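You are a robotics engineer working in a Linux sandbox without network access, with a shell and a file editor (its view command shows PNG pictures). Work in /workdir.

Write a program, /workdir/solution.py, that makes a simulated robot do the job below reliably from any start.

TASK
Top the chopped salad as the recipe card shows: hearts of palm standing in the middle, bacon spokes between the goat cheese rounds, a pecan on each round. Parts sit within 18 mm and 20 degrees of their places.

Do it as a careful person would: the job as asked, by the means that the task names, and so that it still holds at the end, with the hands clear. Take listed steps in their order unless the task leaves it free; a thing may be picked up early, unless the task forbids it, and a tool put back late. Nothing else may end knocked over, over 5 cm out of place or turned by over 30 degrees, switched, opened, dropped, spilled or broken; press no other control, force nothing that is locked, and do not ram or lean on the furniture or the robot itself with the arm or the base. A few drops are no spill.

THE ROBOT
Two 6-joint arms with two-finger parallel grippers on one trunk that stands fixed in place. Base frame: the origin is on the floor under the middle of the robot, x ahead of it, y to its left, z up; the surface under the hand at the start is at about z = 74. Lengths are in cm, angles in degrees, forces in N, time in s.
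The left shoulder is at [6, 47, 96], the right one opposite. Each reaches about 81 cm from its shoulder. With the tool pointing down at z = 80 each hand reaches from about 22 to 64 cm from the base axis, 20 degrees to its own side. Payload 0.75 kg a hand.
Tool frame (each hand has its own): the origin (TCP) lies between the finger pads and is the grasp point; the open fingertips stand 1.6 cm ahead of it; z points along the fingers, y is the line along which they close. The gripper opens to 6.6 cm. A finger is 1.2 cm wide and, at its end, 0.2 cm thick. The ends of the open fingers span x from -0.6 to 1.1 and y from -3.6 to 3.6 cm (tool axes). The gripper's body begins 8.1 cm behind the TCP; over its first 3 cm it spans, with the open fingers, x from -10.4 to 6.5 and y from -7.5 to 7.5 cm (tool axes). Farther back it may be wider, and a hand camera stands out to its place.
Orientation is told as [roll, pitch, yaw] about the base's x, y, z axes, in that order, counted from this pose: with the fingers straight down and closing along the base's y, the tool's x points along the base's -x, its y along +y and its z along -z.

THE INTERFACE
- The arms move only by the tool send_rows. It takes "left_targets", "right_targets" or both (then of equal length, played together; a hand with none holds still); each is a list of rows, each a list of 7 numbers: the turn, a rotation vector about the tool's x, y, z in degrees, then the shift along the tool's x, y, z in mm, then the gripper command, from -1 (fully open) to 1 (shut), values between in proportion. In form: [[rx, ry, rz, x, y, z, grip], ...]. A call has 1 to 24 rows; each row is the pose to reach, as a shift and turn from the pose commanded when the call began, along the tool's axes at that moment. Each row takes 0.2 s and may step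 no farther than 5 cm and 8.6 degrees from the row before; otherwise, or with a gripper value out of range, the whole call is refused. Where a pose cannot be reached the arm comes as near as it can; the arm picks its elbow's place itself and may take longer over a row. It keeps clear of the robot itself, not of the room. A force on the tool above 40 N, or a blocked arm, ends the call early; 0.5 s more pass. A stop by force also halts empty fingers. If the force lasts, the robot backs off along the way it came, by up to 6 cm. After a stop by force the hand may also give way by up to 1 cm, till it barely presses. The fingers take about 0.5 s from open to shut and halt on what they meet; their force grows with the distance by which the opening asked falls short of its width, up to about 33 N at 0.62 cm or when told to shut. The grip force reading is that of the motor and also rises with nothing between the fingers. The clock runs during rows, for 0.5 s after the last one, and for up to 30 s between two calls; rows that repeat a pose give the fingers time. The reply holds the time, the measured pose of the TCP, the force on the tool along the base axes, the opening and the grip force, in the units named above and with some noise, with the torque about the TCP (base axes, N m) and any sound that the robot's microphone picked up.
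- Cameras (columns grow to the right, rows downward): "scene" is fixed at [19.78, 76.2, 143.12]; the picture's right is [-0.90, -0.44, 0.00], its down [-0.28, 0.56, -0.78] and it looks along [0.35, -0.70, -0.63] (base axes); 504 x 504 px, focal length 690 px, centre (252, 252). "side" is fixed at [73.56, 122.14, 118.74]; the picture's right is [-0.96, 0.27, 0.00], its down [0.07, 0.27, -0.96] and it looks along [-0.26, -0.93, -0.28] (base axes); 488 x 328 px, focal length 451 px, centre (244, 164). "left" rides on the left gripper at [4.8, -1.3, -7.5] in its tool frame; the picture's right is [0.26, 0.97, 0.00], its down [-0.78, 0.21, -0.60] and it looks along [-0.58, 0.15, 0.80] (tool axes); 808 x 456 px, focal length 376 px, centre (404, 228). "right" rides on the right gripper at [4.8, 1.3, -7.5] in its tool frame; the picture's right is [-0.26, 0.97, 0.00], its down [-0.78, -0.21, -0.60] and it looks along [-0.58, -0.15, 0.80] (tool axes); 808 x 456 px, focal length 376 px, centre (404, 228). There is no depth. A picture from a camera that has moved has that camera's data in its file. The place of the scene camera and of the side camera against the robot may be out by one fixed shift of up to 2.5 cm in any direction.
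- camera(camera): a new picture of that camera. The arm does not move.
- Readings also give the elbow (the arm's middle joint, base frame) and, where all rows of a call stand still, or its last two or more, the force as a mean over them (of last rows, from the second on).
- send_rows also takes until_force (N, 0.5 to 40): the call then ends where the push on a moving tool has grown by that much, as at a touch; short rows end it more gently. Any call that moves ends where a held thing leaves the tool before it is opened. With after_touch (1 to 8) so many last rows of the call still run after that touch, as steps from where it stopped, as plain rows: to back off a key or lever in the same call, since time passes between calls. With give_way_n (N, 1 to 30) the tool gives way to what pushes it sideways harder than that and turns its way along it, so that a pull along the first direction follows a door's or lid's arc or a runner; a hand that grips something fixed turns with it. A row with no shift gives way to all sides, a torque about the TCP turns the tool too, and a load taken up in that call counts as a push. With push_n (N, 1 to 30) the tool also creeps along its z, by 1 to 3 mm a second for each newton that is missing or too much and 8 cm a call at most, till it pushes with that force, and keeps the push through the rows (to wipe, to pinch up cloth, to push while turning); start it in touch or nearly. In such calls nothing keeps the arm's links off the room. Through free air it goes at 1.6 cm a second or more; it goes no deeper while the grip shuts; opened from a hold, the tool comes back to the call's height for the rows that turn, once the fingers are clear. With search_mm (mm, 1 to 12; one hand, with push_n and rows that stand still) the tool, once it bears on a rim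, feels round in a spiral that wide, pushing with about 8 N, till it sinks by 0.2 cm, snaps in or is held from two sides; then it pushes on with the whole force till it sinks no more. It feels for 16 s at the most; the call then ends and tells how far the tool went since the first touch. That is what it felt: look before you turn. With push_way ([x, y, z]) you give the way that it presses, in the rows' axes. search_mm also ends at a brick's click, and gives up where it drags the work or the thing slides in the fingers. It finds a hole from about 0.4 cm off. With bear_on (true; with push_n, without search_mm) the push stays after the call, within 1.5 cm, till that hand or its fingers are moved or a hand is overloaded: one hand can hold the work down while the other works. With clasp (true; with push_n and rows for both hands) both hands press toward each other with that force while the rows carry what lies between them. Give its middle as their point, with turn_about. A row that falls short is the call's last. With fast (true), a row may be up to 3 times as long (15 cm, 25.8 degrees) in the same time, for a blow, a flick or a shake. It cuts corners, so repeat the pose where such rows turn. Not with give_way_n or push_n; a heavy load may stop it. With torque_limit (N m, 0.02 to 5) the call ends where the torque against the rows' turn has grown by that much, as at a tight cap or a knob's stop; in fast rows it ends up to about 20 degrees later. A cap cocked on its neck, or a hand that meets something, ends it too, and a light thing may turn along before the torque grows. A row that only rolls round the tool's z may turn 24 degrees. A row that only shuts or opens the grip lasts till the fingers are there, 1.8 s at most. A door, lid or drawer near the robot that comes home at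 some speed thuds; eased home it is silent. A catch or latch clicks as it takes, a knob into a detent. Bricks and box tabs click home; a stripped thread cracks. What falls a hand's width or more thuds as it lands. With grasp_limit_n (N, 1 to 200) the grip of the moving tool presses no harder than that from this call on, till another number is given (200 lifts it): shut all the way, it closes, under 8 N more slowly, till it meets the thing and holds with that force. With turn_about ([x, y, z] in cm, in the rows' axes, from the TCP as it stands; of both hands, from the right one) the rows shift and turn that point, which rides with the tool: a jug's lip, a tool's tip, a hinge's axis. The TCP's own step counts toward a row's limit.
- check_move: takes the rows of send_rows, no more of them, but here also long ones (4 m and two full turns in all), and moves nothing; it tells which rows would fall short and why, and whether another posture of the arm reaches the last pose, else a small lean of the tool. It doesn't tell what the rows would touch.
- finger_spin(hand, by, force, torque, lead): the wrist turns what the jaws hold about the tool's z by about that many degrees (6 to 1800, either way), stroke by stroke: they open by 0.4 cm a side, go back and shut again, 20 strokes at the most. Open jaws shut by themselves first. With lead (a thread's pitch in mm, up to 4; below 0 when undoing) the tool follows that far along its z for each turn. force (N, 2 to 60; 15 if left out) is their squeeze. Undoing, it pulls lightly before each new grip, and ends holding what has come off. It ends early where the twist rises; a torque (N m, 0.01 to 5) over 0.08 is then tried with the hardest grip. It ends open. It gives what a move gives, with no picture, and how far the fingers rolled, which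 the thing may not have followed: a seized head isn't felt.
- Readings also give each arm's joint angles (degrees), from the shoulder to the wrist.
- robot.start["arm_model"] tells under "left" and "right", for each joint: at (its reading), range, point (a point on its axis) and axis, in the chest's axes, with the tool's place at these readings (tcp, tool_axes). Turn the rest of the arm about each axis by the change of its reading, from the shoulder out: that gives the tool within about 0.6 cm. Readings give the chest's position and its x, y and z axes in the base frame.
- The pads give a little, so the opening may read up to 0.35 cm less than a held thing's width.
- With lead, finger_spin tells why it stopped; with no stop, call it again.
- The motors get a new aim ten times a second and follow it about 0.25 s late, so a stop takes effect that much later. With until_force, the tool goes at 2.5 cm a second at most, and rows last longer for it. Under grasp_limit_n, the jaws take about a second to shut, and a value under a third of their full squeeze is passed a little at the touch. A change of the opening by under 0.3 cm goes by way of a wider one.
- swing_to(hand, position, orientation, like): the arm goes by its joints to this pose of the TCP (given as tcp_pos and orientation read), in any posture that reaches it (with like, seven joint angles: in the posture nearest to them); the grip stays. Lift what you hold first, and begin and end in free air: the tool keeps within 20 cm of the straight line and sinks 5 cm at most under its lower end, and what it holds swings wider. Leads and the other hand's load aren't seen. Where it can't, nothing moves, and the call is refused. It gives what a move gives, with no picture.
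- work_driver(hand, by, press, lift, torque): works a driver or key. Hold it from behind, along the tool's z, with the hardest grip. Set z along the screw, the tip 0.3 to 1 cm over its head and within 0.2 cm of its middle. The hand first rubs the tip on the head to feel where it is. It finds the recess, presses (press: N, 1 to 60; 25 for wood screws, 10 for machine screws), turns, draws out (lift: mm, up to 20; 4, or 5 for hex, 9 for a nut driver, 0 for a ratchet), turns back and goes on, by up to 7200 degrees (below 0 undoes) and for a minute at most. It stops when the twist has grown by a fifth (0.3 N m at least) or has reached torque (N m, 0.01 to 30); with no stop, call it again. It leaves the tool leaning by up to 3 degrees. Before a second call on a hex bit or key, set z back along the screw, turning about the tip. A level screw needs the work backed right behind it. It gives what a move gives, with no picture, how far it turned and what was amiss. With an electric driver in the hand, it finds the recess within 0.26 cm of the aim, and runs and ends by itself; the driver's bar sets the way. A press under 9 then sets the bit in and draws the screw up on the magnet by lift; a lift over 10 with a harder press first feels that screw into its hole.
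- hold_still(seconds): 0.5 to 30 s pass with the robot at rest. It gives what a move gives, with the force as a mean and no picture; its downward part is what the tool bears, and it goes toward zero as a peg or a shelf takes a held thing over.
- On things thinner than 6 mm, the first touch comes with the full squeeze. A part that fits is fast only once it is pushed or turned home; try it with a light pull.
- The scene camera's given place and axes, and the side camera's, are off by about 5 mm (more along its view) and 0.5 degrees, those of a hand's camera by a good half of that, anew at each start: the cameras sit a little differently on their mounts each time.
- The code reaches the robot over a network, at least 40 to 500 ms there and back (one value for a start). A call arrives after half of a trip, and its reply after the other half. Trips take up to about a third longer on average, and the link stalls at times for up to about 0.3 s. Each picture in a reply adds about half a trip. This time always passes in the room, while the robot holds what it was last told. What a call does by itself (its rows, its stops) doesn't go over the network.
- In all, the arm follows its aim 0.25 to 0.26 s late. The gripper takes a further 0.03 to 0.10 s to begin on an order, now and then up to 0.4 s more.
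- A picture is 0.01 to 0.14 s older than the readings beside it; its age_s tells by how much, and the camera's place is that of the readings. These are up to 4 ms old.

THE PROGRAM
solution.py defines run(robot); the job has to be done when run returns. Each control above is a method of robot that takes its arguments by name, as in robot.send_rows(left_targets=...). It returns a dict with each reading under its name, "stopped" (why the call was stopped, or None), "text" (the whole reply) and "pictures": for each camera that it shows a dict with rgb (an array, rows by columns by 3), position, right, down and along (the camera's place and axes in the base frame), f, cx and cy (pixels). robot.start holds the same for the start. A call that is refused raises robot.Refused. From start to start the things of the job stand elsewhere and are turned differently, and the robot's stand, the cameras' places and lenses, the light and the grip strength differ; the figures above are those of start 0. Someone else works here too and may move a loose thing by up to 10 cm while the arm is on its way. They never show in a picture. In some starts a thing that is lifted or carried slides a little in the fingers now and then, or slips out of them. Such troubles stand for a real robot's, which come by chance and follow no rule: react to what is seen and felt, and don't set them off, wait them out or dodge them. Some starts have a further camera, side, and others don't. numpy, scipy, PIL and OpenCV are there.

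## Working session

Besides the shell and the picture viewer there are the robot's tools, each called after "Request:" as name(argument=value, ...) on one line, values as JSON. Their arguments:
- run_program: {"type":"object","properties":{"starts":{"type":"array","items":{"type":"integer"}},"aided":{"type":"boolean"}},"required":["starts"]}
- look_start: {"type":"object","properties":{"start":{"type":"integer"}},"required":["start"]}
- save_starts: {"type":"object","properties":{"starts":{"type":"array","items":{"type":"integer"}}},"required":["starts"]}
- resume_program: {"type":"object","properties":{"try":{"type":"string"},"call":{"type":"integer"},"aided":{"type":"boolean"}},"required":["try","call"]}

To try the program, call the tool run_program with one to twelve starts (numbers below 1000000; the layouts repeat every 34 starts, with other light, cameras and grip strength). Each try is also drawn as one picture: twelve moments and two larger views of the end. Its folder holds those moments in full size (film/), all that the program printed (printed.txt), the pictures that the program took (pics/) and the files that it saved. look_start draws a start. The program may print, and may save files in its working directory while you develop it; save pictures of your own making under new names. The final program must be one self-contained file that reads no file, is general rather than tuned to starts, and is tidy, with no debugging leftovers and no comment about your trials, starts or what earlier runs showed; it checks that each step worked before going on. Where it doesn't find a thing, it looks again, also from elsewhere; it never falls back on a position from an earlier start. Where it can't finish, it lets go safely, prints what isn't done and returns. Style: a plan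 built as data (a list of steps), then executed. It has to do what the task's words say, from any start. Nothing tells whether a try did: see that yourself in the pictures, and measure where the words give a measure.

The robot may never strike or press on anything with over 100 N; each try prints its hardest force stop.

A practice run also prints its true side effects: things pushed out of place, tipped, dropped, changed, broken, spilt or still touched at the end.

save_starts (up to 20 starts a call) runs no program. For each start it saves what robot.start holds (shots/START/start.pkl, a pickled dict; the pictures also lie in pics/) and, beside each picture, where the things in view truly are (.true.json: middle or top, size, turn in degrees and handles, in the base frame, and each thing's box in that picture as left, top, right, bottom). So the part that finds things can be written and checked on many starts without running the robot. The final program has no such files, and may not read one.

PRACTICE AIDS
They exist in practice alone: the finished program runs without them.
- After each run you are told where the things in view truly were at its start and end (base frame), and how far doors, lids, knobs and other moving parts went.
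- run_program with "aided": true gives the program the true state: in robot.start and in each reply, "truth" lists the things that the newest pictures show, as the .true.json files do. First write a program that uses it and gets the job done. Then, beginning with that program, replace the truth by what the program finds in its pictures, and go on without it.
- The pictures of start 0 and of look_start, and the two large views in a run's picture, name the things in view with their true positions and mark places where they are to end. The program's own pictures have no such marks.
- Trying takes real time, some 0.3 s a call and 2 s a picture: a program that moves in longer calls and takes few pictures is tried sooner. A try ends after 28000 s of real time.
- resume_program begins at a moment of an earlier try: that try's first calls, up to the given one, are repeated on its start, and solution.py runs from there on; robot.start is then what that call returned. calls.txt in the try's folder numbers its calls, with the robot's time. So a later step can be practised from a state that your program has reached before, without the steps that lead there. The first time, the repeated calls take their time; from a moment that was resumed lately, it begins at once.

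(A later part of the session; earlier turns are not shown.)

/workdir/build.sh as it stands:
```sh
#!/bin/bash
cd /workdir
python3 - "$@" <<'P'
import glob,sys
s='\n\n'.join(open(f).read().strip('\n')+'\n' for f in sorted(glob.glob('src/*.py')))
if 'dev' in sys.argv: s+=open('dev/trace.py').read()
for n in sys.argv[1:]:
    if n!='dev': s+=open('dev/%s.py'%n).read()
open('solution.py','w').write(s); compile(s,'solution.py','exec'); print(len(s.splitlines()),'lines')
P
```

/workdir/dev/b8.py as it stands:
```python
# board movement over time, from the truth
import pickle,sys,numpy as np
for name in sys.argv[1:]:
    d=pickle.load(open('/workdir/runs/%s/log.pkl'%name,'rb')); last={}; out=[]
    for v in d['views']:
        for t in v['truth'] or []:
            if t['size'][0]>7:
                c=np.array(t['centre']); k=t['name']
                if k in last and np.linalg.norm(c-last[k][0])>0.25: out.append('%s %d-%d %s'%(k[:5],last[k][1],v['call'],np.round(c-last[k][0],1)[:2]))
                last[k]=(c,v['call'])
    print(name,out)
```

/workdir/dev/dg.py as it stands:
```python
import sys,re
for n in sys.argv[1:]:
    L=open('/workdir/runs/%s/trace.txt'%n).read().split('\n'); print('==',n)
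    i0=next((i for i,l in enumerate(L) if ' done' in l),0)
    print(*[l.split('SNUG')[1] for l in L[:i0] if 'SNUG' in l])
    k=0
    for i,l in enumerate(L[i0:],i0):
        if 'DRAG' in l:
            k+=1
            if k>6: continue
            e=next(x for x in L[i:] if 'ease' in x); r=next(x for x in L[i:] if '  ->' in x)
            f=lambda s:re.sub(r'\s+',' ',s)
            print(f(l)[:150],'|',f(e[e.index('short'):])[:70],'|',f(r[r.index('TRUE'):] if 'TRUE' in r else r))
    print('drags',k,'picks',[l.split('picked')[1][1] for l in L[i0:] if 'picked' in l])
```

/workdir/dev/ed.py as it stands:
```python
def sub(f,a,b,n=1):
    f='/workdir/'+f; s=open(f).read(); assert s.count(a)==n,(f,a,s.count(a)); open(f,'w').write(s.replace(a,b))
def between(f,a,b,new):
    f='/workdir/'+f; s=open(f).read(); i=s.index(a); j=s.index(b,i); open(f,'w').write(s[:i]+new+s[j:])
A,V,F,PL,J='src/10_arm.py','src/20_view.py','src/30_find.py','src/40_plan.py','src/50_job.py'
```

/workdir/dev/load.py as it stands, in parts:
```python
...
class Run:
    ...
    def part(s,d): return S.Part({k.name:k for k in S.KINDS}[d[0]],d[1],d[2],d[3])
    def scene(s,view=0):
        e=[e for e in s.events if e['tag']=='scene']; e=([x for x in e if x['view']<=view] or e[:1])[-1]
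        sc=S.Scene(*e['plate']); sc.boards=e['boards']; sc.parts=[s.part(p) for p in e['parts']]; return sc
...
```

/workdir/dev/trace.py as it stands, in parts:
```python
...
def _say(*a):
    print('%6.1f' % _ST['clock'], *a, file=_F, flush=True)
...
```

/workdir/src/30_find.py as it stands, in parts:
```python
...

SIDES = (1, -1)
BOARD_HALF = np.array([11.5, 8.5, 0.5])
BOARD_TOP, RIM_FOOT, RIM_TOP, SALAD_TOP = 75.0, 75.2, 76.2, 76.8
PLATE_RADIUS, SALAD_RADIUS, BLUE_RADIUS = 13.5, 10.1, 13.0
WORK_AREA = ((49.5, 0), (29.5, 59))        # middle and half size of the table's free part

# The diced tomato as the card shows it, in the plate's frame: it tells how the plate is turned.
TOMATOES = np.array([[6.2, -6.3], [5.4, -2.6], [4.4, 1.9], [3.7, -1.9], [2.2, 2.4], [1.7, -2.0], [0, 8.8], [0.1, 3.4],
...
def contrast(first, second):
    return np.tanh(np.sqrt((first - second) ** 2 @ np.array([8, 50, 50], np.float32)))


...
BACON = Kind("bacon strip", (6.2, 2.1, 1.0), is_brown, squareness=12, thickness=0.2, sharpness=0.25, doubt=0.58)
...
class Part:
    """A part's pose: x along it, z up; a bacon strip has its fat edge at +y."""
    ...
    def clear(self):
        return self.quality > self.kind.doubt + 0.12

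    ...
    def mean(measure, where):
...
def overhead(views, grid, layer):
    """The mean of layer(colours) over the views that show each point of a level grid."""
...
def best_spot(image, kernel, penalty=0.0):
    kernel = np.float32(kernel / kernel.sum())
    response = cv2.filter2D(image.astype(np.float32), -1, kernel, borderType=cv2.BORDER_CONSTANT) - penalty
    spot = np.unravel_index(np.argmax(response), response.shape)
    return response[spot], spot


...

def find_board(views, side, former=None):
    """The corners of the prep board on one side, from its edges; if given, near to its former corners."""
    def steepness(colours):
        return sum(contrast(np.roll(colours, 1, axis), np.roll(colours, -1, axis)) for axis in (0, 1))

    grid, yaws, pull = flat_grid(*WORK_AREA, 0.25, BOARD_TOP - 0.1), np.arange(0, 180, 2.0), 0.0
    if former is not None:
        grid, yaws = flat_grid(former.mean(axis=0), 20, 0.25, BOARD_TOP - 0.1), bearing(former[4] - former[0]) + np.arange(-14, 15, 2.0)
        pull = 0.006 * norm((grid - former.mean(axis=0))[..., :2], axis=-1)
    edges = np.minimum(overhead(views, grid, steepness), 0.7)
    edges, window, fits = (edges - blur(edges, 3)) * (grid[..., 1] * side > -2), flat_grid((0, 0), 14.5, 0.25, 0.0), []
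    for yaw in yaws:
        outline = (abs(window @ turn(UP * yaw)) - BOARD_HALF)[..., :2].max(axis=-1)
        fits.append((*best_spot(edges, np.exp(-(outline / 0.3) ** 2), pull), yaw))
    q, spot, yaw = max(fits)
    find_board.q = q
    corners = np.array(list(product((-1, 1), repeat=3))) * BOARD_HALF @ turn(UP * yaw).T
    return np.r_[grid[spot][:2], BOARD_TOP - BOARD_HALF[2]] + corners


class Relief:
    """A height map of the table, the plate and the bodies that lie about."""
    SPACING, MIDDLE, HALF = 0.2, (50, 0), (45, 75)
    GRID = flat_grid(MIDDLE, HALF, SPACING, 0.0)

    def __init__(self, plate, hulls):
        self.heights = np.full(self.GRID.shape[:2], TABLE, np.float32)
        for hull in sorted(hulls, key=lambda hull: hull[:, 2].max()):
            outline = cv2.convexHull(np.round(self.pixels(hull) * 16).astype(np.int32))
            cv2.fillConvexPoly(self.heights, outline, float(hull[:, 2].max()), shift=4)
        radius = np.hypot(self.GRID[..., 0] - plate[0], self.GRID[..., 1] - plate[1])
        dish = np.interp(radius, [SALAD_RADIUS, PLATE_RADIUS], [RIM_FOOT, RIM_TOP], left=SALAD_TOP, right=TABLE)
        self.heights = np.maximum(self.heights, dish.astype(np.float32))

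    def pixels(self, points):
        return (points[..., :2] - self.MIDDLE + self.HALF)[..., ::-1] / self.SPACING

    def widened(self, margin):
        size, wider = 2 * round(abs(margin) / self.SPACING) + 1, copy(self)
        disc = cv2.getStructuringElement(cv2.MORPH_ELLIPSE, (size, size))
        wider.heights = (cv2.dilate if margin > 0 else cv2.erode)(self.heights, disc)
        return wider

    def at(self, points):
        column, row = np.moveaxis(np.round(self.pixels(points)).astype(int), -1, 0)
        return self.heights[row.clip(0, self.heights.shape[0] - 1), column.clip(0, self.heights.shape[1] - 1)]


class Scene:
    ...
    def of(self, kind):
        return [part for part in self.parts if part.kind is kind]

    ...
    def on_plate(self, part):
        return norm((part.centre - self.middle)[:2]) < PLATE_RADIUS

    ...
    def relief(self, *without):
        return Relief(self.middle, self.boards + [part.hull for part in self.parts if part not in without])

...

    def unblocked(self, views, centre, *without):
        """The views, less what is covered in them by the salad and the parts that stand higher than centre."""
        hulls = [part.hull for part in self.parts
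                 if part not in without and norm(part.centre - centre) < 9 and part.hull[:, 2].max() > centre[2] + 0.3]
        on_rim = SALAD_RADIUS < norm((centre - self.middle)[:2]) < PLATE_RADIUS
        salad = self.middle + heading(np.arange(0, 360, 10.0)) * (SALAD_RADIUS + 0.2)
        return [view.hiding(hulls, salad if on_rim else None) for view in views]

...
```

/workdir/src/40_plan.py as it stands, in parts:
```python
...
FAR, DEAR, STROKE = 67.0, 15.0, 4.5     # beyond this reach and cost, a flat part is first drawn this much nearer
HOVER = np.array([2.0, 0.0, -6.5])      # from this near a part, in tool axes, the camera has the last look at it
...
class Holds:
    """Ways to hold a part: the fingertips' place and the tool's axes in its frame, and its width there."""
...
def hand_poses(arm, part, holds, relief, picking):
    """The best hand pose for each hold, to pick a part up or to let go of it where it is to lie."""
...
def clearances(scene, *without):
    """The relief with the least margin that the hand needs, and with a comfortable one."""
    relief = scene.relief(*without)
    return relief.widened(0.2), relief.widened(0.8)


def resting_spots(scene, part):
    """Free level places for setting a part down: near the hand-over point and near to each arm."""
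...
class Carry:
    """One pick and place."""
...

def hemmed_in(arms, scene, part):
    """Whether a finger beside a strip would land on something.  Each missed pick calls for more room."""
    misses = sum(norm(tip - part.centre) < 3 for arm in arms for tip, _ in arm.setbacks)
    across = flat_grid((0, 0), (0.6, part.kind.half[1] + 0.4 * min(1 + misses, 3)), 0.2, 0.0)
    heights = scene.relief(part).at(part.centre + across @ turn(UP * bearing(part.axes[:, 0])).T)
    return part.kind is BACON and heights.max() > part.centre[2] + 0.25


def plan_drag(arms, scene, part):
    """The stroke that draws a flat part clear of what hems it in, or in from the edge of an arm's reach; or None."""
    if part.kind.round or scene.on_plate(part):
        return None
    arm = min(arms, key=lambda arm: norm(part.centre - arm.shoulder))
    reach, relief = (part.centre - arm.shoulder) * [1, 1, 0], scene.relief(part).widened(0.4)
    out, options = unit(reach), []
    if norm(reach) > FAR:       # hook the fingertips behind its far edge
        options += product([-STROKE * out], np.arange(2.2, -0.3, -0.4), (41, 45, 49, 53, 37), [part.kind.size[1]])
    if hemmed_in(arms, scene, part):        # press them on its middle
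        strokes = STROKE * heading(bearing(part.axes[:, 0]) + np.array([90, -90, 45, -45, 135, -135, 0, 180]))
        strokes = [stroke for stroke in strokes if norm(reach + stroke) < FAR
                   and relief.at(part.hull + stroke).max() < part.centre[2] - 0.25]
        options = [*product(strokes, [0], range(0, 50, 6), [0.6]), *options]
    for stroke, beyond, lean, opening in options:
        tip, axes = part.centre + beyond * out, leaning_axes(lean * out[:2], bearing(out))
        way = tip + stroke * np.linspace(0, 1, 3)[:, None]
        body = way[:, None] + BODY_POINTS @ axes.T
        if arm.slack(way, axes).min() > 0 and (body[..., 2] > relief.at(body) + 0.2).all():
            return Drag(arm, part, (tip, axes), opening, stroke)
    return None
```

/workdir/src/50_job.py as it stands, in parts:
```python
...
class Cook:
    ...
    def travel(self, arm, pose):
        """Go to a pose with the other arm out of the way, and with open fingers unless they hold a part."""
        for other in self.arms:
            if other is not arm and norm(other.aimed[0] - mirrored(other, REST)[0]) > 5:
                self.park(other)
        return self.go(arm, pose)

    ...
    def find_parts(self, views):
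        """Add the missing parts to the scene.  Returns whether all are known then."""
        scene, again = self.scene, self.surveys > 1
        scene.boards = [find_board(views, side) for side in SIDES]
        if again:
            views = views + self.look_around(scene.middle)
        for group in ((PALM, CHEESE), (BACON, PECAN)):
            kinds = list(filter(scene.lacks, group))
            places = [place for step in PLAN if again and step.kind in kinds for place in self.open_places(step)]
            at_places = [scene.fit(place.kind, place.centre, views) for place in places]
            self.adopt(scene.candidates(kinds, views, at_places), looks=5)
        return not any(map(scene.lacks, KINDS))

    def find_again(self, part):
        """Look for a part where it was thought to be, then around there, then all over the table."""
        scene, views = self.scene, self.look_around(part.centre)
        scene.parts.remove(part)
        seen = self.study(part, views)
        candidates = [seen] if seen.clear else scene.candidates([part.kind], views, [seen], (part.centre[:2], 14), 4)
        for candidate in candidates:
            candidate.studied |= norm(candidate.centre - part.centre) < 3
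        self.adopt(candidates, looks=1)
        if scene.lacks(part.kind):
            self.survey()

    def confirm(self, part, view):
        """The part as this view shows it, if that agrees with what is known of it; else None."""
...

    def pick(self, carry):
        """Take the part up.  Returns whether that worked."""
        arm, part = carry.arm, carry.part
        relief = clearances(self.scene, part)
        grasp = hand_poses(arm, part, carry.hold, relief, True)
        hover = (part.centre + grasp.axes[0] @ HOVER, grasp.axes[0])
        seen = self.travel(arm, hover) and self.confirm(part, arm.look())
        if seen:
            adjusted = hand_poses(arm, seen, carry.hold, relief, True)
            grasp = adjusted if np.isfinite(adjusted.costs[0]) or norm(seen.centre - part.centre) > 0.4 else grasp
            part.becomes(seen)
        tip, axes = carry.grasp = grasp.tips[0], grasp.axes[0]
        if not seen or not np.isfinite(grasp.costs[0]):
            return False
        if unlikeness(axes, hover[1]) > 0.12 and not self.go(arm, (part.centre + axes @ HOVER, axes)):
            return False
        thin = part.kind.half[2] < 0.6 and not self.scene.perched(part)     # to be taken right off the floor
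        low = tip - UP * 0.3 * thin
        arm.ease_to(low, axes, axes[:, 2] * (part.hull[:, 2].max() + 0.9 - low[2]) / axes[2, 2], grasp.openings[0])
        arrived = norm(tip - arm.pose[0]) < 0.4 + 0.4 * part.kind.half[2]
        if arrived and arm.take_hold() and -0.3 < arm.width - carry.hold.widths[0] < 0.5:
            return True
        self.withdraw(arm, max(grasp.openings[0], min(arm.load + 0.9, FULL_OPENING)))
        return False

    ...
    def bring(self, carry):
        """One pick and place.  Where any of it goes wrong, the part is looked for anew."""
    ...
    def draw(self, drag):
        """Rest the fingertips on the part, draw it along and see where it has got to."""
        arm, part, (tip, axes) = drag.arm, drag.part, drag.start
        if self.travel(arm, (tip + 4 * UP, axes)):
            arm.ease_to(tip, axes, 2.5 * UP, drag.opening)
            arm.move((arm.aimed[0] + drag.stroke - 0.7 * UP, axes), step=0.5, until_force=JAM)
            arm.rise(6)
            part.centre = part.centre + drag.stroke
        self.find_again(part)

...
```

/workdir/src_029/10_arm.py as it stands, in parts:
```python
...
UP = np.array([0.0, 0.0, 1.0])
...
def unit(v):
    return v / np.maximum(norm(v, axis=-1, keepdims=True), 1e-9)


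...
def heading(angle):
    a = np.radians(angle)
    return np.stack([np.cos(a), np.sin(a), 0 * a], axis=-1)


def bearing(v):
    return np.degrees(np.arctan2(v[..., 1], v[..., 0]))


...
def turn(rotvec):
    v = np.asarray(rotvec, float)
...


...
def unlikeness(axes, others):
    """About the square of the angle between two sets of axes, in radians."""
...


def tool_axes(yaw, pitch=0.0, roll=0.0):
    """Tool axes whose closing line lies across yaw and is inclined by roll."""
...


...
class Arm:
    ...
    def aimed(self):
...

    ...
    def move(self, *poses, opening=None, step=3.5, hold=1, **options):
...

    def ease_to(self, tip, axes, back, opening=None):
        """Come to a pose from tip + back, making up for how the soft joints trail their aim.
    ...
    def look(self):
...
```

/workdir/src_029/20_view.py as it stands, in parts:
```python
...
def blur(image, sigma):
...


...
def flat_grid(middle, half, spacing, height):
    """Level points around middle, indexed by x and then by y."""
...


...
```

```bash
cd /workdir && PYTHONPATH=dev python3 - <<'P'
from ed import *
between(F,'def find_board(views, side','class Relief:','''def find_board(views, area, yaws=range(0, 180, 2), pull=0.0):
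    """The corners of the prep board whose edges show best in an area.  A pull favours the area's middle."""
    def steepness(colours):
        return sum(contrast(np.roll(colours, 1, axis), np.roll(colours, -1, axis)) for axis in (0, 1))

    grid, window, fits = flat_grid(*area, 0.25, BOARD_TOP - 0.1), flat_grid((0, 0), 14.5, 0.25, 0.0), []
    edges = np.minimum(overhead(views, grid, steepness), 0.7)
    edges, penalty = edges - blur(edges, 3), pull * norm(grid[..., :2] - area[0], axis=-1)
    for yaw in yaws:
        outline = (abs(window @ turn(UP * yaw)) - BOARD_HALF)[..., :2].max(axis=-1)
        fits.append((*best_spot(edges, np.exp(-(outline / 0.3) ** 2), penalty), yaw))
    _, spot, yaw = max(fits)
    corners = np.array(list(product((-1, 1), repeat=3))) * BOARD_HALF @ turn(UP * yaw).T
    return np.r_[grid[spot][:2], BOARD_TOP - BOARD_HALF[2]] + corners


''')
sub(F,'SIDES = (1, -1)\n','')
sub(F,"# middle and half size of the table's free part\n","# middle and half size of the table's free part\nBOARD_AREAS = [((49.5, 28.5 * side), (29.5, 30.5)) for side in (1, -1)]\n")
sub(J,'[find_board(views, side) for side in SIDES]','[find_board(views, area) for area in BOARD_AREAS]')
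sub(F,'''    def unblocked(self, views''','''    def follow_boards(self, views, point):
        """Take note if a board near a point has been pushed."""
        for n, board in enumerate(self.boards):
            middle, yaw = board.mean(axis=0)[:2], bearing(board[4] - board[0])
            if norm(middle - point[:2]) < 18:
                self.boards[n] = find_board(views, (middle, 20), yaw + np.arange(-14, 15, 2), pull=0.006)

    def unblocked(self, views''')
sub(J,'''        scene.parts.remove(part)
        seen = self.study''','''        scene.parts.remove(part)
        scene.follow_boards(views, part.centre)
        seen = self.study''')
sub(J,'''    def pick(self, carry):''','''    def hover(self, arm, part, axes):
        """Bring the hand close over a part.  Returns the part as it is seen from there, or None."""
        if not self.travel(arm, (part.centre + axes @ HOVER, axes)):
            return None
        return self.confirm(part, arm.look())

    def pick(self, carry):''')
sub(J,'''        hover = (part.centre + grasp.axes[0] @ HOVER, grasp.axes[0])
        seen = self.travel(arm, hover) and self.confirm(part, arm.look())
''','''        seen = self.hover(arm, part, grasp.axes[0])
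''')
sub(J,'unlikeness(axes, hover[1]) > 0.12','unlikeness(axes, arm.aimed[1]) > 0.12')
between(J,'        if self.travel(arm, (tip + 4 * UP, axes)):','            arm.move((arm.aimed[0] + drag.stroke','''        if seen := self.hover(arm, part, axes):
            arm.ease_to(tip + seen.centre - part.centre, axes, 2.5 * UP, drag.opening)
''')
between(PL,'    out, options = unit(reach), []','    for stroke, beyond, lean, opening in options:','''    out, options = unit(reach), []

    def free(strokes):
        return [stroke for stroke in strokes if relief.at(part.hull + stroke).max() < part.centre[2] - 0.25]

    if hemmed_in(arms, scene, part):        # press the fingertips on its middle
        strokes = STROKE * heading(bearing(part.axes[:, 0]) + np.array([90, -90, 45, -45, 135, -135, 0, 180]))
        options += product(free(strokes[norm(reach + strokes, axis=1) < FAR]), [0], range(0, 50, 6), [0.6])
    if norm(reach) > FAR:                   # hook them behind its far edge
        strokes = np.outer([-STROKE, -STROKE / 2], out)
        options += product(free(strokes), np.arange(2.2, -0.3, -0.4), (41, 45, 49, 53, 37), [part.kind.size[1]])
''')
P
sed -n '/def pick/,/def withdraw/p;/def draw/,/def let_go/p' src/50_job.py; ./build.sh dev snug
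```

```text
    def pick(self, carry):
        """Take the part up.  Returns whether that worked."""
        arm, part = carry.arm, carry.part
        relief = clearances(self.scene, part)
        grasp = hand_poses(arm, part, carry.hold, relief, True)
        seen = self.hover(arm, part, grasp.axes[0])
        if seen:
            adjusted = hand_poses(arm, seen, carry.hold, relief, True)
            grasp = adjusted if np.isfinite(adjusted.costs[0]) or norm(seen.centre - part.centre) > 0.4 else grasp
            part.becomes(seen)
        tip, axes = carry.grasp = grasp.tips[0], grasp.axes[0]
        if not seen or not np.isfinite(grasp.costs[0]):
            return False
        if unlikeness(axes, arm.aimed[1]) > 0.12 and not self.go(arm, (part.centre + axes @ HOVER, axes)):
            return False
        thin = part.kind.half[2] < 0.6 and not self.scene.perched(part)     # to be taken right off the floor
        low = tip - UP * 0.3 * thin
        arm.ease_to(low, axes, axes[:, 2] * (part.hull[:, 2].max() + 0.9 - low[2]) / axes[2, 2], grasp.openings[0])
        arrived = norm(tip - arm.pose[0]) < 0.4 + 0.4 * part.kind.half[2]
        if arrived and arm.take_hold() and -0.3 < arm.width - carry.hold.widths[0] < 0.5:
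            return True
        self.withdraw(arm, max(grasp.openings[0], min(arm.load + 0.9, FULL_OPENING)))
        return False

    @staticmethod
    def withdraw(arm, opening):
    def draw(self, drag):
        """Rest the fingertips on the part, draw it along and see where it has got to."""
        arm, part, (tip, axes) = drag.arm, drag.part, drag.start
        if seen := self.hover(arm, part, axes):
            arm.ease_to(tip + seen.centre - part.centre, axes, 2.5 * UP, drag.opening)
            arm.move((arm.aimed[0] + drag.stroke - 0.7 * UP, axes), step=0.5, until_force=JAM)
            arm.rise(6)
            part.centre = part.centre + drag.stroke
        self.find_again(part)

    def let_go(self):
1673 lines
```

```bash
cd /workdir && PYTHONPATH=dev python3 - <<'P'
from ed import *
sub(PL,".max() < part.centre[2] - 0.25]",".max() < part.centre[2]]")
P
./build.sh dev snug
```

```text
1673 lines
```

Request:
run_program(starts=[102,108,115,119], aided=true)

```text
start 102: the program ran to its end; ended at 738 s after 309 calls; force stops 0; side effects: none; picture: runs/031_start102/film.png
truly, at the start (base frame, cm): salad plate middle [54.5, 5.0, 75.4], turned -90.0 degrees; heart of palm piece middle [26.7, 13.6, 75.3], turned -11.0 degrees; heart of palm piece middle [53.0, 26.6, 76.3], turned 159.0 degrees; heart of palm piece middle [35.4, 15.3, 75.3], turned -135.0 degrees; bacon strip middle [57.5, -40.4, 74.5], turned 45.0 degrees; bacon strip middle [50.2, -13.0, 75.5], turned 84.0 degrees; bacon strip middle [51.8, -29.4, 75.5], turned 80.0 degrees; goat cheese round middle [63.0, 42.7, 75.8], turned -9.0 degrees; goat cheese round middle [61.0, 35.8, 75.8], turned -21.0 degrees; goat cheese round middle [59.0, 28.9, 75.8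], turned -13.0 degrees; candied pecan middle [45.1, -15.5, 75.5], turned 27.0 degrees; candied pecan middle [46.3, -23.5, 75.5], turned -5.0 degrees; candied pecan middle [46.0, -31.9, 75.5], turned 178.0 degrees; white prep board middle [51.0, -23.5, 74.5], turned -90.0 degrees
truly, at the end (base frame, cm): salad plate middle [54.5, 5.0, 75.4], turned -90.0 degrees; heart of palm piece middle [26.7, 13.6, 75.3], turned -11.0 degrees; heart of palm piece middle [53.0, 26.6, 76.3], turned 159.0 degrees; heart of palm piece middle [35.4, 15.3, 75.3], turned -135.0 degrees; bacon strip middle [57.7, 10.8, 77.3], turned 62.0 degrees; bacon strip middle [47.7, 4.7, 77.3], turned 179.0 degrees; bacon strip middle [58.3, -0.8, 77.3], turned -61.0 degrees; goat cheese round middle [63.0, 42.7, 75.8], turned -9.0 degrees; goat cheese round middle [61.0, 35.8, 75.8], turned -21.0 degrees; goat cheese round middle [59.0, 28.9, 75.8], turned -13.0 degrees; candied pecan middle [44.4, -13.9, 75.5], turned 23.0 degrees; candied pecan middle [45.1, -22.0, 75.5], turned -8.0 degrees; candied pecan middle [44.4, -30.4, 75.5], turned 175.0 degrees; white prep board middle [49.7, -22.1, 74.5], turned -93.0 degrees; maple prep board middle [57.2, 36.9, 74.5], turned -106.0 degrees
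The salad is topped.

start 108: the program ran to its end; ended at 594 s after 278 calls; force stops 0; side effects: none; picture: runs/031_start108/film.png
truly, at the start (base frame, cm): salad plate middle [58.5, -6.7, 75.4], turned -91.0 degrees; heart of palm piece middle [69.8, 27.2, 75.3], turned -34.0 degrees; heart of palm piece middle [60.7, 20.7, 75.3], turned 44.0 degrees; heart of palm piece middle [33.4, 35.4, 75.2], turned -177.0 degrees; bacon strip middle [29.9, -38.6, 74.5], turned -106.0 degrees; bacon strip middle [53.2, -25.2, 75.5], turned -167.0 degrees; bacon strip middle [64.5, -42.3, 74.5], turned -168.0 degrees; goat cheese round middle [43.7, 29.0, 75.8], turned 13.0 degrees; goat cheese round middle [44.5, 21.8, 75.8], turned 1.0 degrees; goat cheese round middle [45.2, 14.7, 75.8], turned 9.0 degrees; candied pecan middle [45.4, -26.9, 75.5], turned 8.0 degrees; candied pecan middle [44.4, -35.0, 75.5], turned -40.0 degrees; candied pecan middle [45.7, -41.3, 75.5], turned 4.0 degrees; white prep board middle [50.3, -34.0, 74.5], turned -89.0 degrees; maple prep board middle [40.5, 21.4, 74.5], turned -84.0 degrees
truly, at the end (base frame, cm): salad plate middle [58.5, -6.7, 75.4], turned -92.0 degrees; heart of palm piece middle [69.8, 27.2, 75.3], turned -34.0 degrees; heart of palm piece middle [60.7, 20.7, 75.3], turned 44.0 degrees; heart of palm piece middle [33.4, 35.4, 75.2], turned -177.0 degrees; bacon strip middle [61.8, -1.5, 77.3], turned 58.0 degrees; bacon strip middle [51.2, -6.9, 77.3], turned 178.0 degrees; bacon strip middle [61.5, -13.0, 77.3], turned -63.0 degrees; goat cheese round middle [43.7, 29.0, 75.8], turned 13.0 degrees; goat cheese round middle [44.5, 21.8, 75.8], turned 1.0 degrees; goat cheese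 round middle [45.2, 14.7, 75.8], turned 9.0 degrees; candied pecan middle [44.2, -26.9, 75.5], turned 8.0 degrees; candied pecan middle [43.2, -35.0, 75.5], turned -40.0 degrees; candied pecan middle [44.6, -41.2, 75.5], turned 4.0 degrees; white prep board middle [49.0, -34.0, 74.5], turned -89.0 degrees; maple prep board middle [40.5, 21.4, 74.5], turned -84.0 degrees
The salad is topped.

start 115: the program ran to its end; ended at 675 s after 316 calls; force stops 0; side effects: none; picture: runs/031_start115/film.png
truly, at the start (base frame, cm): salad plate middle [54.5, 4.2, 75.4], turned 89.0 degrees; heart of palm piece middle [53.9, 25.8, 76.3], turned 45.0 degrees; heart of palm piece middle [45.3, 36.7, 76.3], turned -111.0 degrees; heart of palm piece middle [36.4, 21.7, 75.3], turned -38.0 degrees; bacon strip middle [35.3, -36.7, 74.5], turned -40.0 degrees; bacon strip middle [46.4, -41.0, 74.5], turned 28.0 degrees; bacon strip middle [58.9, -15.2, 75.5], turned -129.0 degrees; goat cheese round middle [59.0, 41.6, 75.8], turned 111.0 degrees; goat cheese round middle [56.8, 35.9, 75.8], turned -16.0 degrees; goat cheese round middle [57.1, 30.3, 75.8], turned 165.0 degrees; candied pecan middle [46.3, -16.3, 75.5], turned 7.0 degrees; candied pecan middle [46.3, -23.5, 75.5], turned -5.0 degrees; candied pecan middle [46.3, -30.7, 75.5], turned 3.0 degrees; maple prep board middle [52.8, 36.7, 74.5], turned -101.0 degrees; white prep board middle [51.0, -23.5, 74.5], turned -90.0 degrees
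truly, at the end (base frame, cm): salad plate middle [54.5, 4.2, 75.4], turned 89.0 degrees; heart of palm piece middle [53.9, 25.8, 76.3], turned 45.0 degrees; heart of palm piece middle [45.3, 36.7, 76.3], turned -111.0 degrees; heart of palm piece middle [36.4, 21.7, 75.3], turned -38.0 degrees; bacon strip middle [51.3, -1.3, 77.3], turned -120.0 degrees; bacon strip middle [61.3, 4.1, 77.3], turned -2.0 degrees; bacon strip middle [50.9, 10.3, 77.3], turned 119.0 degrees; goat cheese round middle [59.0, 41.6, 75.8], turned 111.0 degrees; goat cheese round middle [56.8, 35.9, 75.8], turned -16.0 degrees; goat cheese round middle [57.1, 30.3, 75.8], turned 165.0 degrees; candied pecan middle [45.0, -15.7, 75.5], turned 6.0 degrees; candied pecan middle [44.8, -22.9, 75.5], turned -6.0 degrees; candied pecan middle [44.6, -30.0, 75.5], turned 2.0 degrees; maple prep board middle [52.8, 36.7, 74.5], turned -101.0 degrees; white prep board middle [49.3, -23.0, 74.5], turned -91.0 degrees
The salad is topped.

start 119: the program ran to its end; ended at 719 s after 345 calls; force stops 0; side effects: none; picture: runs/031_start119/film.png
truly, at the start (base frame, cm): salad plate middle [53.9, 5.7, 75.4], turned -91.0 degrees; heart of palm piece middle [39.1, 32.3, 75.3], turned -33.0 degrees; heart of palm piece middle [64.4, 24.3, 75.3], turned -16.0 degrees; heart of palm piece middle [31.1, 14.1, 75.3], turned 94.0 degrees; bacon strip middle [38.9, -40.2, 74.5], turned 93.0 degrees; bacon strip middle [63.3, -17.5, 74.5], turned 3.0 degrees; bacon strip middle [54.7, -26.4, 75.5], turned -166.0 degrees; goat cheese round middle [55.6, 45.8, 75.5], turned 85.0 degrees; goat cheese round middle [56.2, 39.4, 75.8], turned 7.0 degrees; goat cheese round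 middle [55.0, 26.3, 75.8], turned 3.0 degrees; candied pecan middle [43.0, -15.1, 75.5], turned 9.0 degrees; candied pecan middle [44.3, -21.9, 75.5], turned 111.0 degrees; candied pecan middle [43.6, -29.4, 75.5], turned 5.0 degrees; white prep board middle [48.0, -22.1, 74.5], turned -88.0 degrees; maple prep board middle [51.0, 33.5, 74.5], turned -90.0 degrees
truly, at the end (base frame, cm): salad plate middle [53.9, 5.7, 75.4], turned -91.0 degrees; heart of palm piece middle [39.1, 32.3, 75.3], turned -33.0 degrees; heart of palm piece middle [64.4, 24.3, 75.3], turned -16.0 degrees; heart of palm piece middle [31.1, 14.1, 75.3], turned 94.0 degrees; bacon strip middle [57.2, 11.4, 77.3], turned 58.0 degrees; bacon strip middle [57.3, -0.3, 77.3], turned -63.0 degrees; bacon strip middle [47.3, 5.7, 77.3], turned 179.0 degrees; goat cheese round middle [55.6, 45.8, 75.5], turned 85.0 degrees; goat cheese round middle [56.2, 39.4, 75.8], turned 7.0 degrees; goat cheese round middle [55.0, 26.3, 75.8], turned 3.0 degrees; candied pecan middle [41.1, -14.9, 75.5], turned 10.0 degrees; candied pecan middle [42.4, -21.7, 75.5], turned 111.0 degrees; candied pecan middle [41.7, -29.2, 75.5], turned 6.0 degrees; maple prep board middle [51.0, 33.5, 74.5], turned -90.0 degrees; white prep board middle [46.0, -21.8, 74.5], turned -87.0 degrees
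The salad is topped.
```

```bash
cd /workdir; python3 dev/dg.py 031_start102 031_start108 031_start115 031_start119 | sed 's/\[[^]]*\] lean/ lean/' | cut -c1-200; for r in 031_start102 031_start108 031_start115 031_start119; do python3 dev/b8.py $r | cut -c1-300; done
```

```text
== 031_start102
 set gap -0.46  set gap -1.54
 459.9 DRAG call 198 b[ 48.26 -34.24 74.5 ] t0 y177 q0.98 TRUE[ 48.2 -34.6 74.5] t0 y177  lean0 [-0.18 -4.5 0. ] | short [-0.05 -0.12 -0.52] calls 3 aim-pose [ 0.36 -0.17 -0.24] sup 8.6 | TRUE[ 48.4 -
 614.9 DRAG call 258 b[ 59.01 -26.33 74.43] t0 y-92 q0.96 TRUE[ 59.1 -26.8 74.5] t0 y-93  lean5 [ 4.5 -0.17 -0. ] | short [-0.41 -0.18 -0.68] calls 3 aim-pose [-0.75 -0.08 -1.27] sup 6.1 | TRUE[ 62.4 
drags 2 picks ['T', 'T', 'F', 'T', 'T', 'T']
== 031_start108
 set gap -0.08  set gap -0.39  set gap -1.19
 314.6 DRAG call 156 b[ 40.57 -26.41 74.46] t0 y-88 q0.97 TRUE[ 39.1 -26.5 74.5] t0 y-88  lean0 [-4.5 -0.15 -0. ] | short [-0.15 -0.14 -0.56] calls 4 aim-pose [-0.15 -0.14 -0.56] sup 14. | TRUE[ 35.4 
 404.5 DRAG call 192 b[ 52.68 -46.39 74.51] t0 y2 q1.00 TRUE[ 52.8 -46.6 74.5] t0 y1  lean0 [ 0.16 -4.5 -0. ] | short [-0.41 -0.03 -0.45] calls 3 aim-pose [ 0.22 -0.17 0.03] sup 6.0 | TRUE[ 53.5 -50. 
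 494.1 DRAG call 230 b[ 58.34 -33.53 74.47] t0 y-86 q0.94 TRUE[ 58.6 -33.5 74.5] t0 y-89  lean0 [4.49 0.25 0. ] | short [-0.22 0.04 -0.5 ] calls 3 aim-pose [-0.27 0.13 -0.15] sup 5.6 | TRUE[ 62.9 -32.
drags 3 picks ['T', 'T', 'T']
== 031_start115
 set gap -0.70  set gap -1.70  set gap -0.50
 307.4 DRAG call 156 b[ 48.23 -36.2 74.46] t0 y-2 q0.98 TRUE[ 48.3 -35.6 74.5] t0 y-1  lean0 [-0.18 -4.5 -0. ] | short [-0.19 0.03 -0.61] calls 3 aim-pose [ 0.19 -0.06 -0.93] sup 11.3 | TRUE[ 48.9 -38
 443.9 DRAG call 212 b[ 59.12 -23.8 74.37] t0 y-91 q0.97 TRUE[ 59. -22.9 74.5] t0 y-92  lean11 [ 4.5 -0.15 -0. ] | short [-0.37 -0.33 -0.8 ] calls 3 aim-pose [-0.05 -0.01 0.01] sup 7.9 | TRUE[ 63.2 -2
 520.3 DRAG call 250 b[ 42.54 -20.06 74.41] t0 y-91 q0.97 TRUE[ 39.7 -19.3 74.5] t0 y-91  lean0 [-4.5 0.08 -0. ] | short [-0.14 0.06 -0.83] calls 2 aim-pose [-0.38 0.31 -0.11] sup 10.7 | TRUE[ 35.4 -1
drags 3 picks ['T', 'T', 'T', 'T', 'T']
== 031_start119
 set gap -1.24  set gap -2.02  set gap -0.31
 353.5 DRAG call 181 b[ 55.93 -29.47 74.52] t0 y-85 q0.93 TRUE[ 55.9 -29.4 74.5] t0 y-88  lean0 [4.49 0.31 0. ] | short [-0.35 -0.2 -0.46] calls 4 aim-pose [-0.1 -0.43 -0.96] sup 12.6 | TRUE[ 60.5 -28
 480.3 DRAG call 240 b[ 50.93 -34.14 74.51] t0 y4 q0.99 TRUE[ 51. -34.3 74.5] t0 y3  lean0 [ 0.33 -4.49 -0. ] | short [-0.42 -0.11 -0.48] calls 3 aim-pose [-0.07 -0.04 0.02] sup 12.0 | TRUE[ 51.2 -37.
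 607.6 DRAG call 295 b[ 55.23 -13.06 74.41] t0 y-85 q0.97 TRUE[ 55.5 -13. 74.5] t0 y-85  lean17 [4.49 0.32 0. ] | short [-0.31 -0.2 -0.69] calls 3 aim-pose [-0.22 -0.26 -0.26] sup 7.1 | TRUE[ 59.8 -12
drags 3 picks ['F', 'T', 'T', 'T', 'T', 'T']
031_start102 ['white 64-76 [0.  0.6]', 'white 117-128 [-1.5  0.3]', 'white 184-194 [0.1 0.4]']
031_start108 ['white 140-152 [-1.5  0. ]']
031_start115 ['white 47-57 [0.2 0.2]', 'white 65-76 [ 0.7 -0.1]', 'white 91-102 [-0.8  0. ]', 'white 102-113 [-1.8  0.4]']
031_start119 ['white 68-79 [-0.9  0.3]', 'white 107-121 [-1.  0.]']
```

```bash
cd /workdir && PYTHONPATH=dev python3 - <<'P'
from ed import *
between(PL,'def hemmed_in(','    for stroke, beyond, lean, opening in options:','''def awkward(arms, scene, part):
    """Whether a part keeps escaping the fingers, or is a strip that stands on edge or is hemmed in at its side."""
    misses = sum(norm(tip - part.centre) < 3 for arm in arms for tip, _ in arm.setbacks)
    across = flat_grid((0, 0), (0.6, part.kind.half[1] + 0.4 * (1 + misses)), 0.2, 0.0)
    beside = scene.relief(part).at(part.centre + across @ turn(UP * bearing(part.axes[:, 0])).T)
    return misses > 2 or part.kind is BACON and (part.tilt > 45 or beside.max() > part.centre[2] + 0.25)


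def plan_drag(arms, scene, part):
    """The stroke that draws a flat part out of an awkward spot or in from the edge of an arm's reach, or None."""
    if part.kind.round or scene.on_plate(part):
        return None
    arm = min(arms, key=lambda arm: norm(part.centre - arm.shoulder))
    reach, relief = (part.centre - arm.shoulder) * [1, 1, 0], scene.relief(part).widened(0.4)
    out, options = unit(reach), []

    def free(strokes):
        """The strokes that end against nothing, those first that end on level ground."""
        strokes = [stroke for stroke in strokes if relief.at(part.hull + stroke).max() < part.centre[2]]
        return sorted(strokes, key=lambda stroke: np.ptp(relief.at(part.hull + stroke)) > 0.3)

    if awkward(arms, scene, part):      # press the fingertips on its middle
        strokes = STROKE * heading(bearing(part.axes[:, 0]) + np.array([90, -90, 45, -45, 135, -135, 0, 180]))
        options += product(free(strokes[norm(reach + strokes, axis=1) < FAR]), [0], range(0, 50, 6), [0.6])
    if norm(reach) > FAR:               # hook them behind its far edge
        strokes = np.outer([-STROKE, -STROKE / 2], out)
        options += product(free(strokes), np.arange(2.2, -0.3, -0.4), (41, 45, 49, 53, 37), [part.kind.size[1]])
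''')
sub(J,'hemmed_in(','awkward(')
P
grep -l "TRUE[^T]* t\(8[0-9]\|9[0-9]\) y" runs/02[456]_*/trace.txt | while read f; do echo $f; grep "b\[.*TRUE[^T]* t\(8[0-9]\|9[0-9]\) y" $f | head -2 | cut -c1-200;  grep -B12 -m1 "b\[.*TRUE[^T]* t\(8[0-9]\|9[0-9]\) y" $f | grep -o "\(AGAIN\|DRAG\) call [0-9]*"; done; cat > solution.py <<'P'
def run(robot):
    print(sorted(robot.start), sorted(robot.start.get("pictures", {})))
P
```

```text
runs/026_start134/trace.txt
 419.1   study b[ 72.53 -35.52  74.44] t0 y91 q0.88 -> b[ 74.77 -33.93  74.75] t0 y39 q0.20  TRUE[ 75.6 -34.8  75.1] t90 y91
 432.9   study b[ 76.04 -34.82  75.13] t89 y-84 q0.61 -> b[ 76.04 -34.84  75.16] t89 y-85 q0.60  TRUE[ 75.6 -34.8  75.1] t90 y91
DRAG call 154
AGAIN call 159
DRAG call 167
AGAIN call 175
```

```bash
cd /workdir && cat > dev/edge.py <<'P'


# ==== development harness: stand the bacon on its edge first
PLAN = PLAN[1:2]
_survey0 = Cook.survey
def _edge(c):
    _survey0(c)
    if _ST.get('snug'): return
    _ST['snug'] = True; arm = c.arms[1]
    rng = np.random.default_rng(int(abs(c.scene.middle[0]) * 1000))
    pitch = np.array([-45., 45, -45, 45]); axes = tool_axes(np.array([90, 90, 270, 270]), pitch)
    holds = Holds(axes[:, :, 2] * [0.55, 0.55, 0], axes, np.full(4, 6.15))
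    for _ in range(6):
        todo = [p for p in c.scene.of(BACON) if p.tilt < 45]
        if not todo: break
        best = None
        for part in todo:
            relief = clearances(c.scene, part); pk = hand_poses(arm, part, holds, relief, True).costs
            for spot in resting_spots(c.scene, part)[::2]:
                for yaw, s in product(rng.uniform(0, 360, 5), (90, -90)):
                    goal = Part(BACON, spot + UP * 1.05, turn(UP * yaw) @ turn([s, 0, 0]))
                    t = pk + hand_poses(arm, goal, holds, relief, False).costs
                    if best is None or t.min() < best.cost: best = Carry(t.min(), arm, part, holds[np.argmin(t)], goal)
        if not np.isfinite(best.cost): break
        c.bring(best); _say('SNUG tilts', [int(p.tilt) for p in c.scene.of(BACON)])
    for a in c.arms: a.setbacks.clear()
    _say('SNUG done')
Cook.survey = _edge
P
./build.sh dev edge
```

```text
1665 lines
```

Request:
run_program(starts=[104,115,118], aided=true)

```text
start 104: the program ran to its end; ended at 1383 s after 545 calls; force stops 0; side effects: none; picture: runs/032_start104/film.png
truly, at the start (base frame, cm): salad plate middle [53.6, 6.5, 75.4], turned -91.0 degrees; heart of palm piece middle [35.0, 13.9, 75.3], turned 106.0 degrees; heart of palm piece middle [28.8, 35.6, 75.3], turned -92.0 degrees; heart of palm piece middle [44.6, 37.3, 76.3], turned -9.0 degrees; bacon strip middle [58.5, -18.8, 75.5], turned 34.0 degrees; bacon strip middle [34.2, -38.1, 74.5], turned -171.0 degrees; bacon strip middle [60.2, -25.2, 75.5], turned -159.0 degrees; goat cheese round middle [65.3, 48.8, 74.8], turned -23.0 degrees; goat cheese round middle [55.0, 33.5, 75.8], turned -5.0 degrees; goat cheese round middle [54.3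, 24.3, 75.8], turned 81.0 degrees; candied pecan middle [46.1, -18.6, 75.5], turned 13.0 degrees; candied pecan middle [45.6, -23.5, 75.5], turned -9.0 degrees; candied pecan middle [47.6, -32.9, 75.5], turned 9.0 degrees; maple prep board middle [51.0, 33.5, 74.5], turned -90.0 degrees; white prep board middle [51.5, -25.2, 74.5], turned -84.0 degrees
truly, at the end (base frame, cm): salad plate middle [53.6, 6.5, 75.4], turned -91.0 degrees; heart of palm piece middle [35.0, 13.9, 75.3], turned 106.0 degrees; heart of palm piece middle [28.8, 35.6, 75.3], turned -92.0 degrees; heart of palm piece middle [44.6, 37.3, 76.3], turned -9.0 degrees; bacon strip middle [58.5, -18.8, 75.5], turned 34.0 degrees; bacon strip middle [38.5, -26.4, 75.1], turned 171.0 degrees; bacon strip middle [60.2, -25.2, 75.5], turned -159.0 degrees; goat cheese round middle [65.3, 48.8, 74.8], turned -23.0 degrees; goat cheese round middle [55.0, 33.5, 75.8], turned -5.0 degrees; goat cheese round middle [54.3, 24.3, 75.8], turned 81.0 degrees; candied pecan middle [46.1, -18.6, 75.5], turned 13.0 degrees; candied pecan middle [45.6, -23.5, 75.5], turned -9.0 degrees; candied pecan middle [47.6, -32.9, 75.5], turned 9.0 degrees; maple prep board middle [51.0, 33.5, 74.5], turned -90.0 degrees; white prep board middle [51.5, -25.2, 74.5], turned -84.0 degrees
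Not finished: not everything was found. Not in place: 3 x bacon strip.

start 115: the program ran to its end; ended at 1422 s after 648 calls; force stops 0; side effects: none; picture: runs/032_start115/film.png
truly, at the start (base frame, cm): salad plate middle [54.5, 4.2, 75.4], turned 89.0 degrees; heart of palm piece middle [53.9, 25.8, 76.3], turned 45.0 degrees; heart of palm piece middle [45.3, 36.7, 76.3], turned -111.0 degrees; heart of palm piece middle [36.4, 21.7, 75.3], turned -38.0 degrees; bacon strip middle [35.3, -36.7, 74.5], turned -40.0 degrees; bacon strip middle [46.4, -41.0, 74.5], turned 28.0 degrees; bacon strip middle [58.9, -15.2, 75.5], turned -129.0 degrees; goat cheese round middle [59.0, 41.6, 75.8], turned 111.0 degrees; goat cheese round middle [56.8, 35.9, 75.8], turned -16.0 degrees; goat cheese round middle [57.1, 30.3, 75.8], turned 165.0 degrees; candied pecan middle [46.3, -16.3, 75.5], turned 7.0 degrees; candied pecan middle [46.3, -23.5, 75.5], turned -5.0 degrees; candied pecan middle [46.3, -30.7, 75.5], turned 3.0 degrees; maple prep board middle [52.8, 36.7, 74.5], turned -101.0 degrees; white prep board middle [51.0, -23.5, 74.5], turned -90.0 degrees
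truly, at the end (base frame, cm): salad plate middle [54.5, 4.2, 75.4], turned 89.0 degrees; heart of palm piece middle [53.9, 25.8, 76.3], turned 45.0 degrees; heart of palm piece middle [45.3, 36.7, 76.3], turned -111.0 degrees; heart of palm piece middle [36.4, 21.7, 75.3], turned -38.0 degrees; bacon strip middle [61.1, 3.9, 77.3], turned -9.0 degrees; bacon strip middle [32.8, -8.7, 75.1], turned 21.0 degrees; bacon strip middle [50.9, -1.4, 77.3], turned 61.0 degrees; goat cheese round middle [59.0, 41.6, 75.8], turned 111.0 degrees; goat cheese round middle [56.8, 35.9, 75.8], turned -16.0 degrees; goat cheese round middle [57.1, 30.3, 75.8], turned 165.0 degrees; candied pecan middle [46.3, -16.3, 75.5], turned 7.0 degrees; candied pecan middle [46.3, -23.5, 75.5], turned -5.0 degrees; candied pecan middle [46.3, -30.7, 75.5], turned 3.0 degrees; maple prep board middle [52.8, 36.7, 74.5], turned -101.0 degrees; white prep board middle [51.0, -23.5, 74.5], turned -90.0 degrees
Not finished: not everything was found. Not in place: 1 x bacon strip.

start 118: the program ran to its end; ended at 1174 s after 551 calls; force stops 0; side effects: none; picture: runs/032_start118/film.png
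truly, at the start (base frame, cm): salad plate middle [57.1, 5.1, 75.4], turned -92.0 degrees; heart of palm piece middle [35.4, 19.3, 75.3], turned -1.0 degrees; heart of palm piece middle [70.0, 26.5, 75.3], turned -31.0 degrees; heart of palm piece middle [45.3, 50.1, 75.3], turned 161.0 degrees; bacon strip middle [65.9, -14.8, 74.5], turned 10.0 degrees; bacon strip middle [46.8, -39.1, 74.5], turned -20.0 degrees; bacon strip middle [37.4, -30.1, 74.5], turned -147.0 degrees; goat cheese round middle [54.4, 40.8, 75.8], turned 25.0 degrees; goat cheese round middle [56.4, 32.9, 75.8], turned 68.0 degrees; goat cheese round middle [55.1, 25.4, 75.8], turned 1.0 degrees; candied pecan middle [46.1, -12.9, 75.5], turned -106.0 degrees; candied pecan middle [46.3, -23.5, 75.5], turned -5.0 degrees; candied pecan middle [46.3, -30.7, 75.5], turned 3.0 degrees; maple prep board middle [51.3, 32.7, 74.5], turned -92.0 degrees; white prep board middle [51.0, -23.5, 74.5], turned -90.0 degrees
truly, at the end (base frame, cm): salad plate middle [57.1, 5.1, 75.4], turned -92.0 degrees; heart of palm piece middle [35.4, 19.3, 75.3], turned -1.0 degrees; heart of palm piece middle [70.0, 26.5, 75.3], turned -31.0 degrees; heart of palm piece middle [45.3, 50.1, 75.3], turned 161.0 degrees; bacon strip middle [65.9, -14.8, 74.5], turned 10.0 degrees; bacon strip middle [47.4, -41.1, 74.5], turned -26.0 degrees; bacon strip middle [37.7, -25.9, 75.1], turned 93.0 degrees; goat cheese round middle [54.4, 40.8, 75.8], turned 25.0 degrees; goat cheese round middle [56.4, 32.9, 75.8], turned 68.0 degrees; goat cheese round middle [55.1, 25.4, 75.8], turned 1.0 degrees; candied pecan middle [46.1, -13.0, 75.5], turned -106.0 degrees; candied pecan middle [46.3, -23.6, 75.5], turned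 -5.0 degrees; candied pecan middle [46.3, -30.8, 75.5], turned 3.0 degrees; maple prep board middle [51.3, 32.7, 74.5], turned -92.0 degrees; white prep board middle [51.0, -23.6, 74.5], turned -90.0 degrees
Not finished: not everything was found. Not in place: 3 x bacon strip.
```

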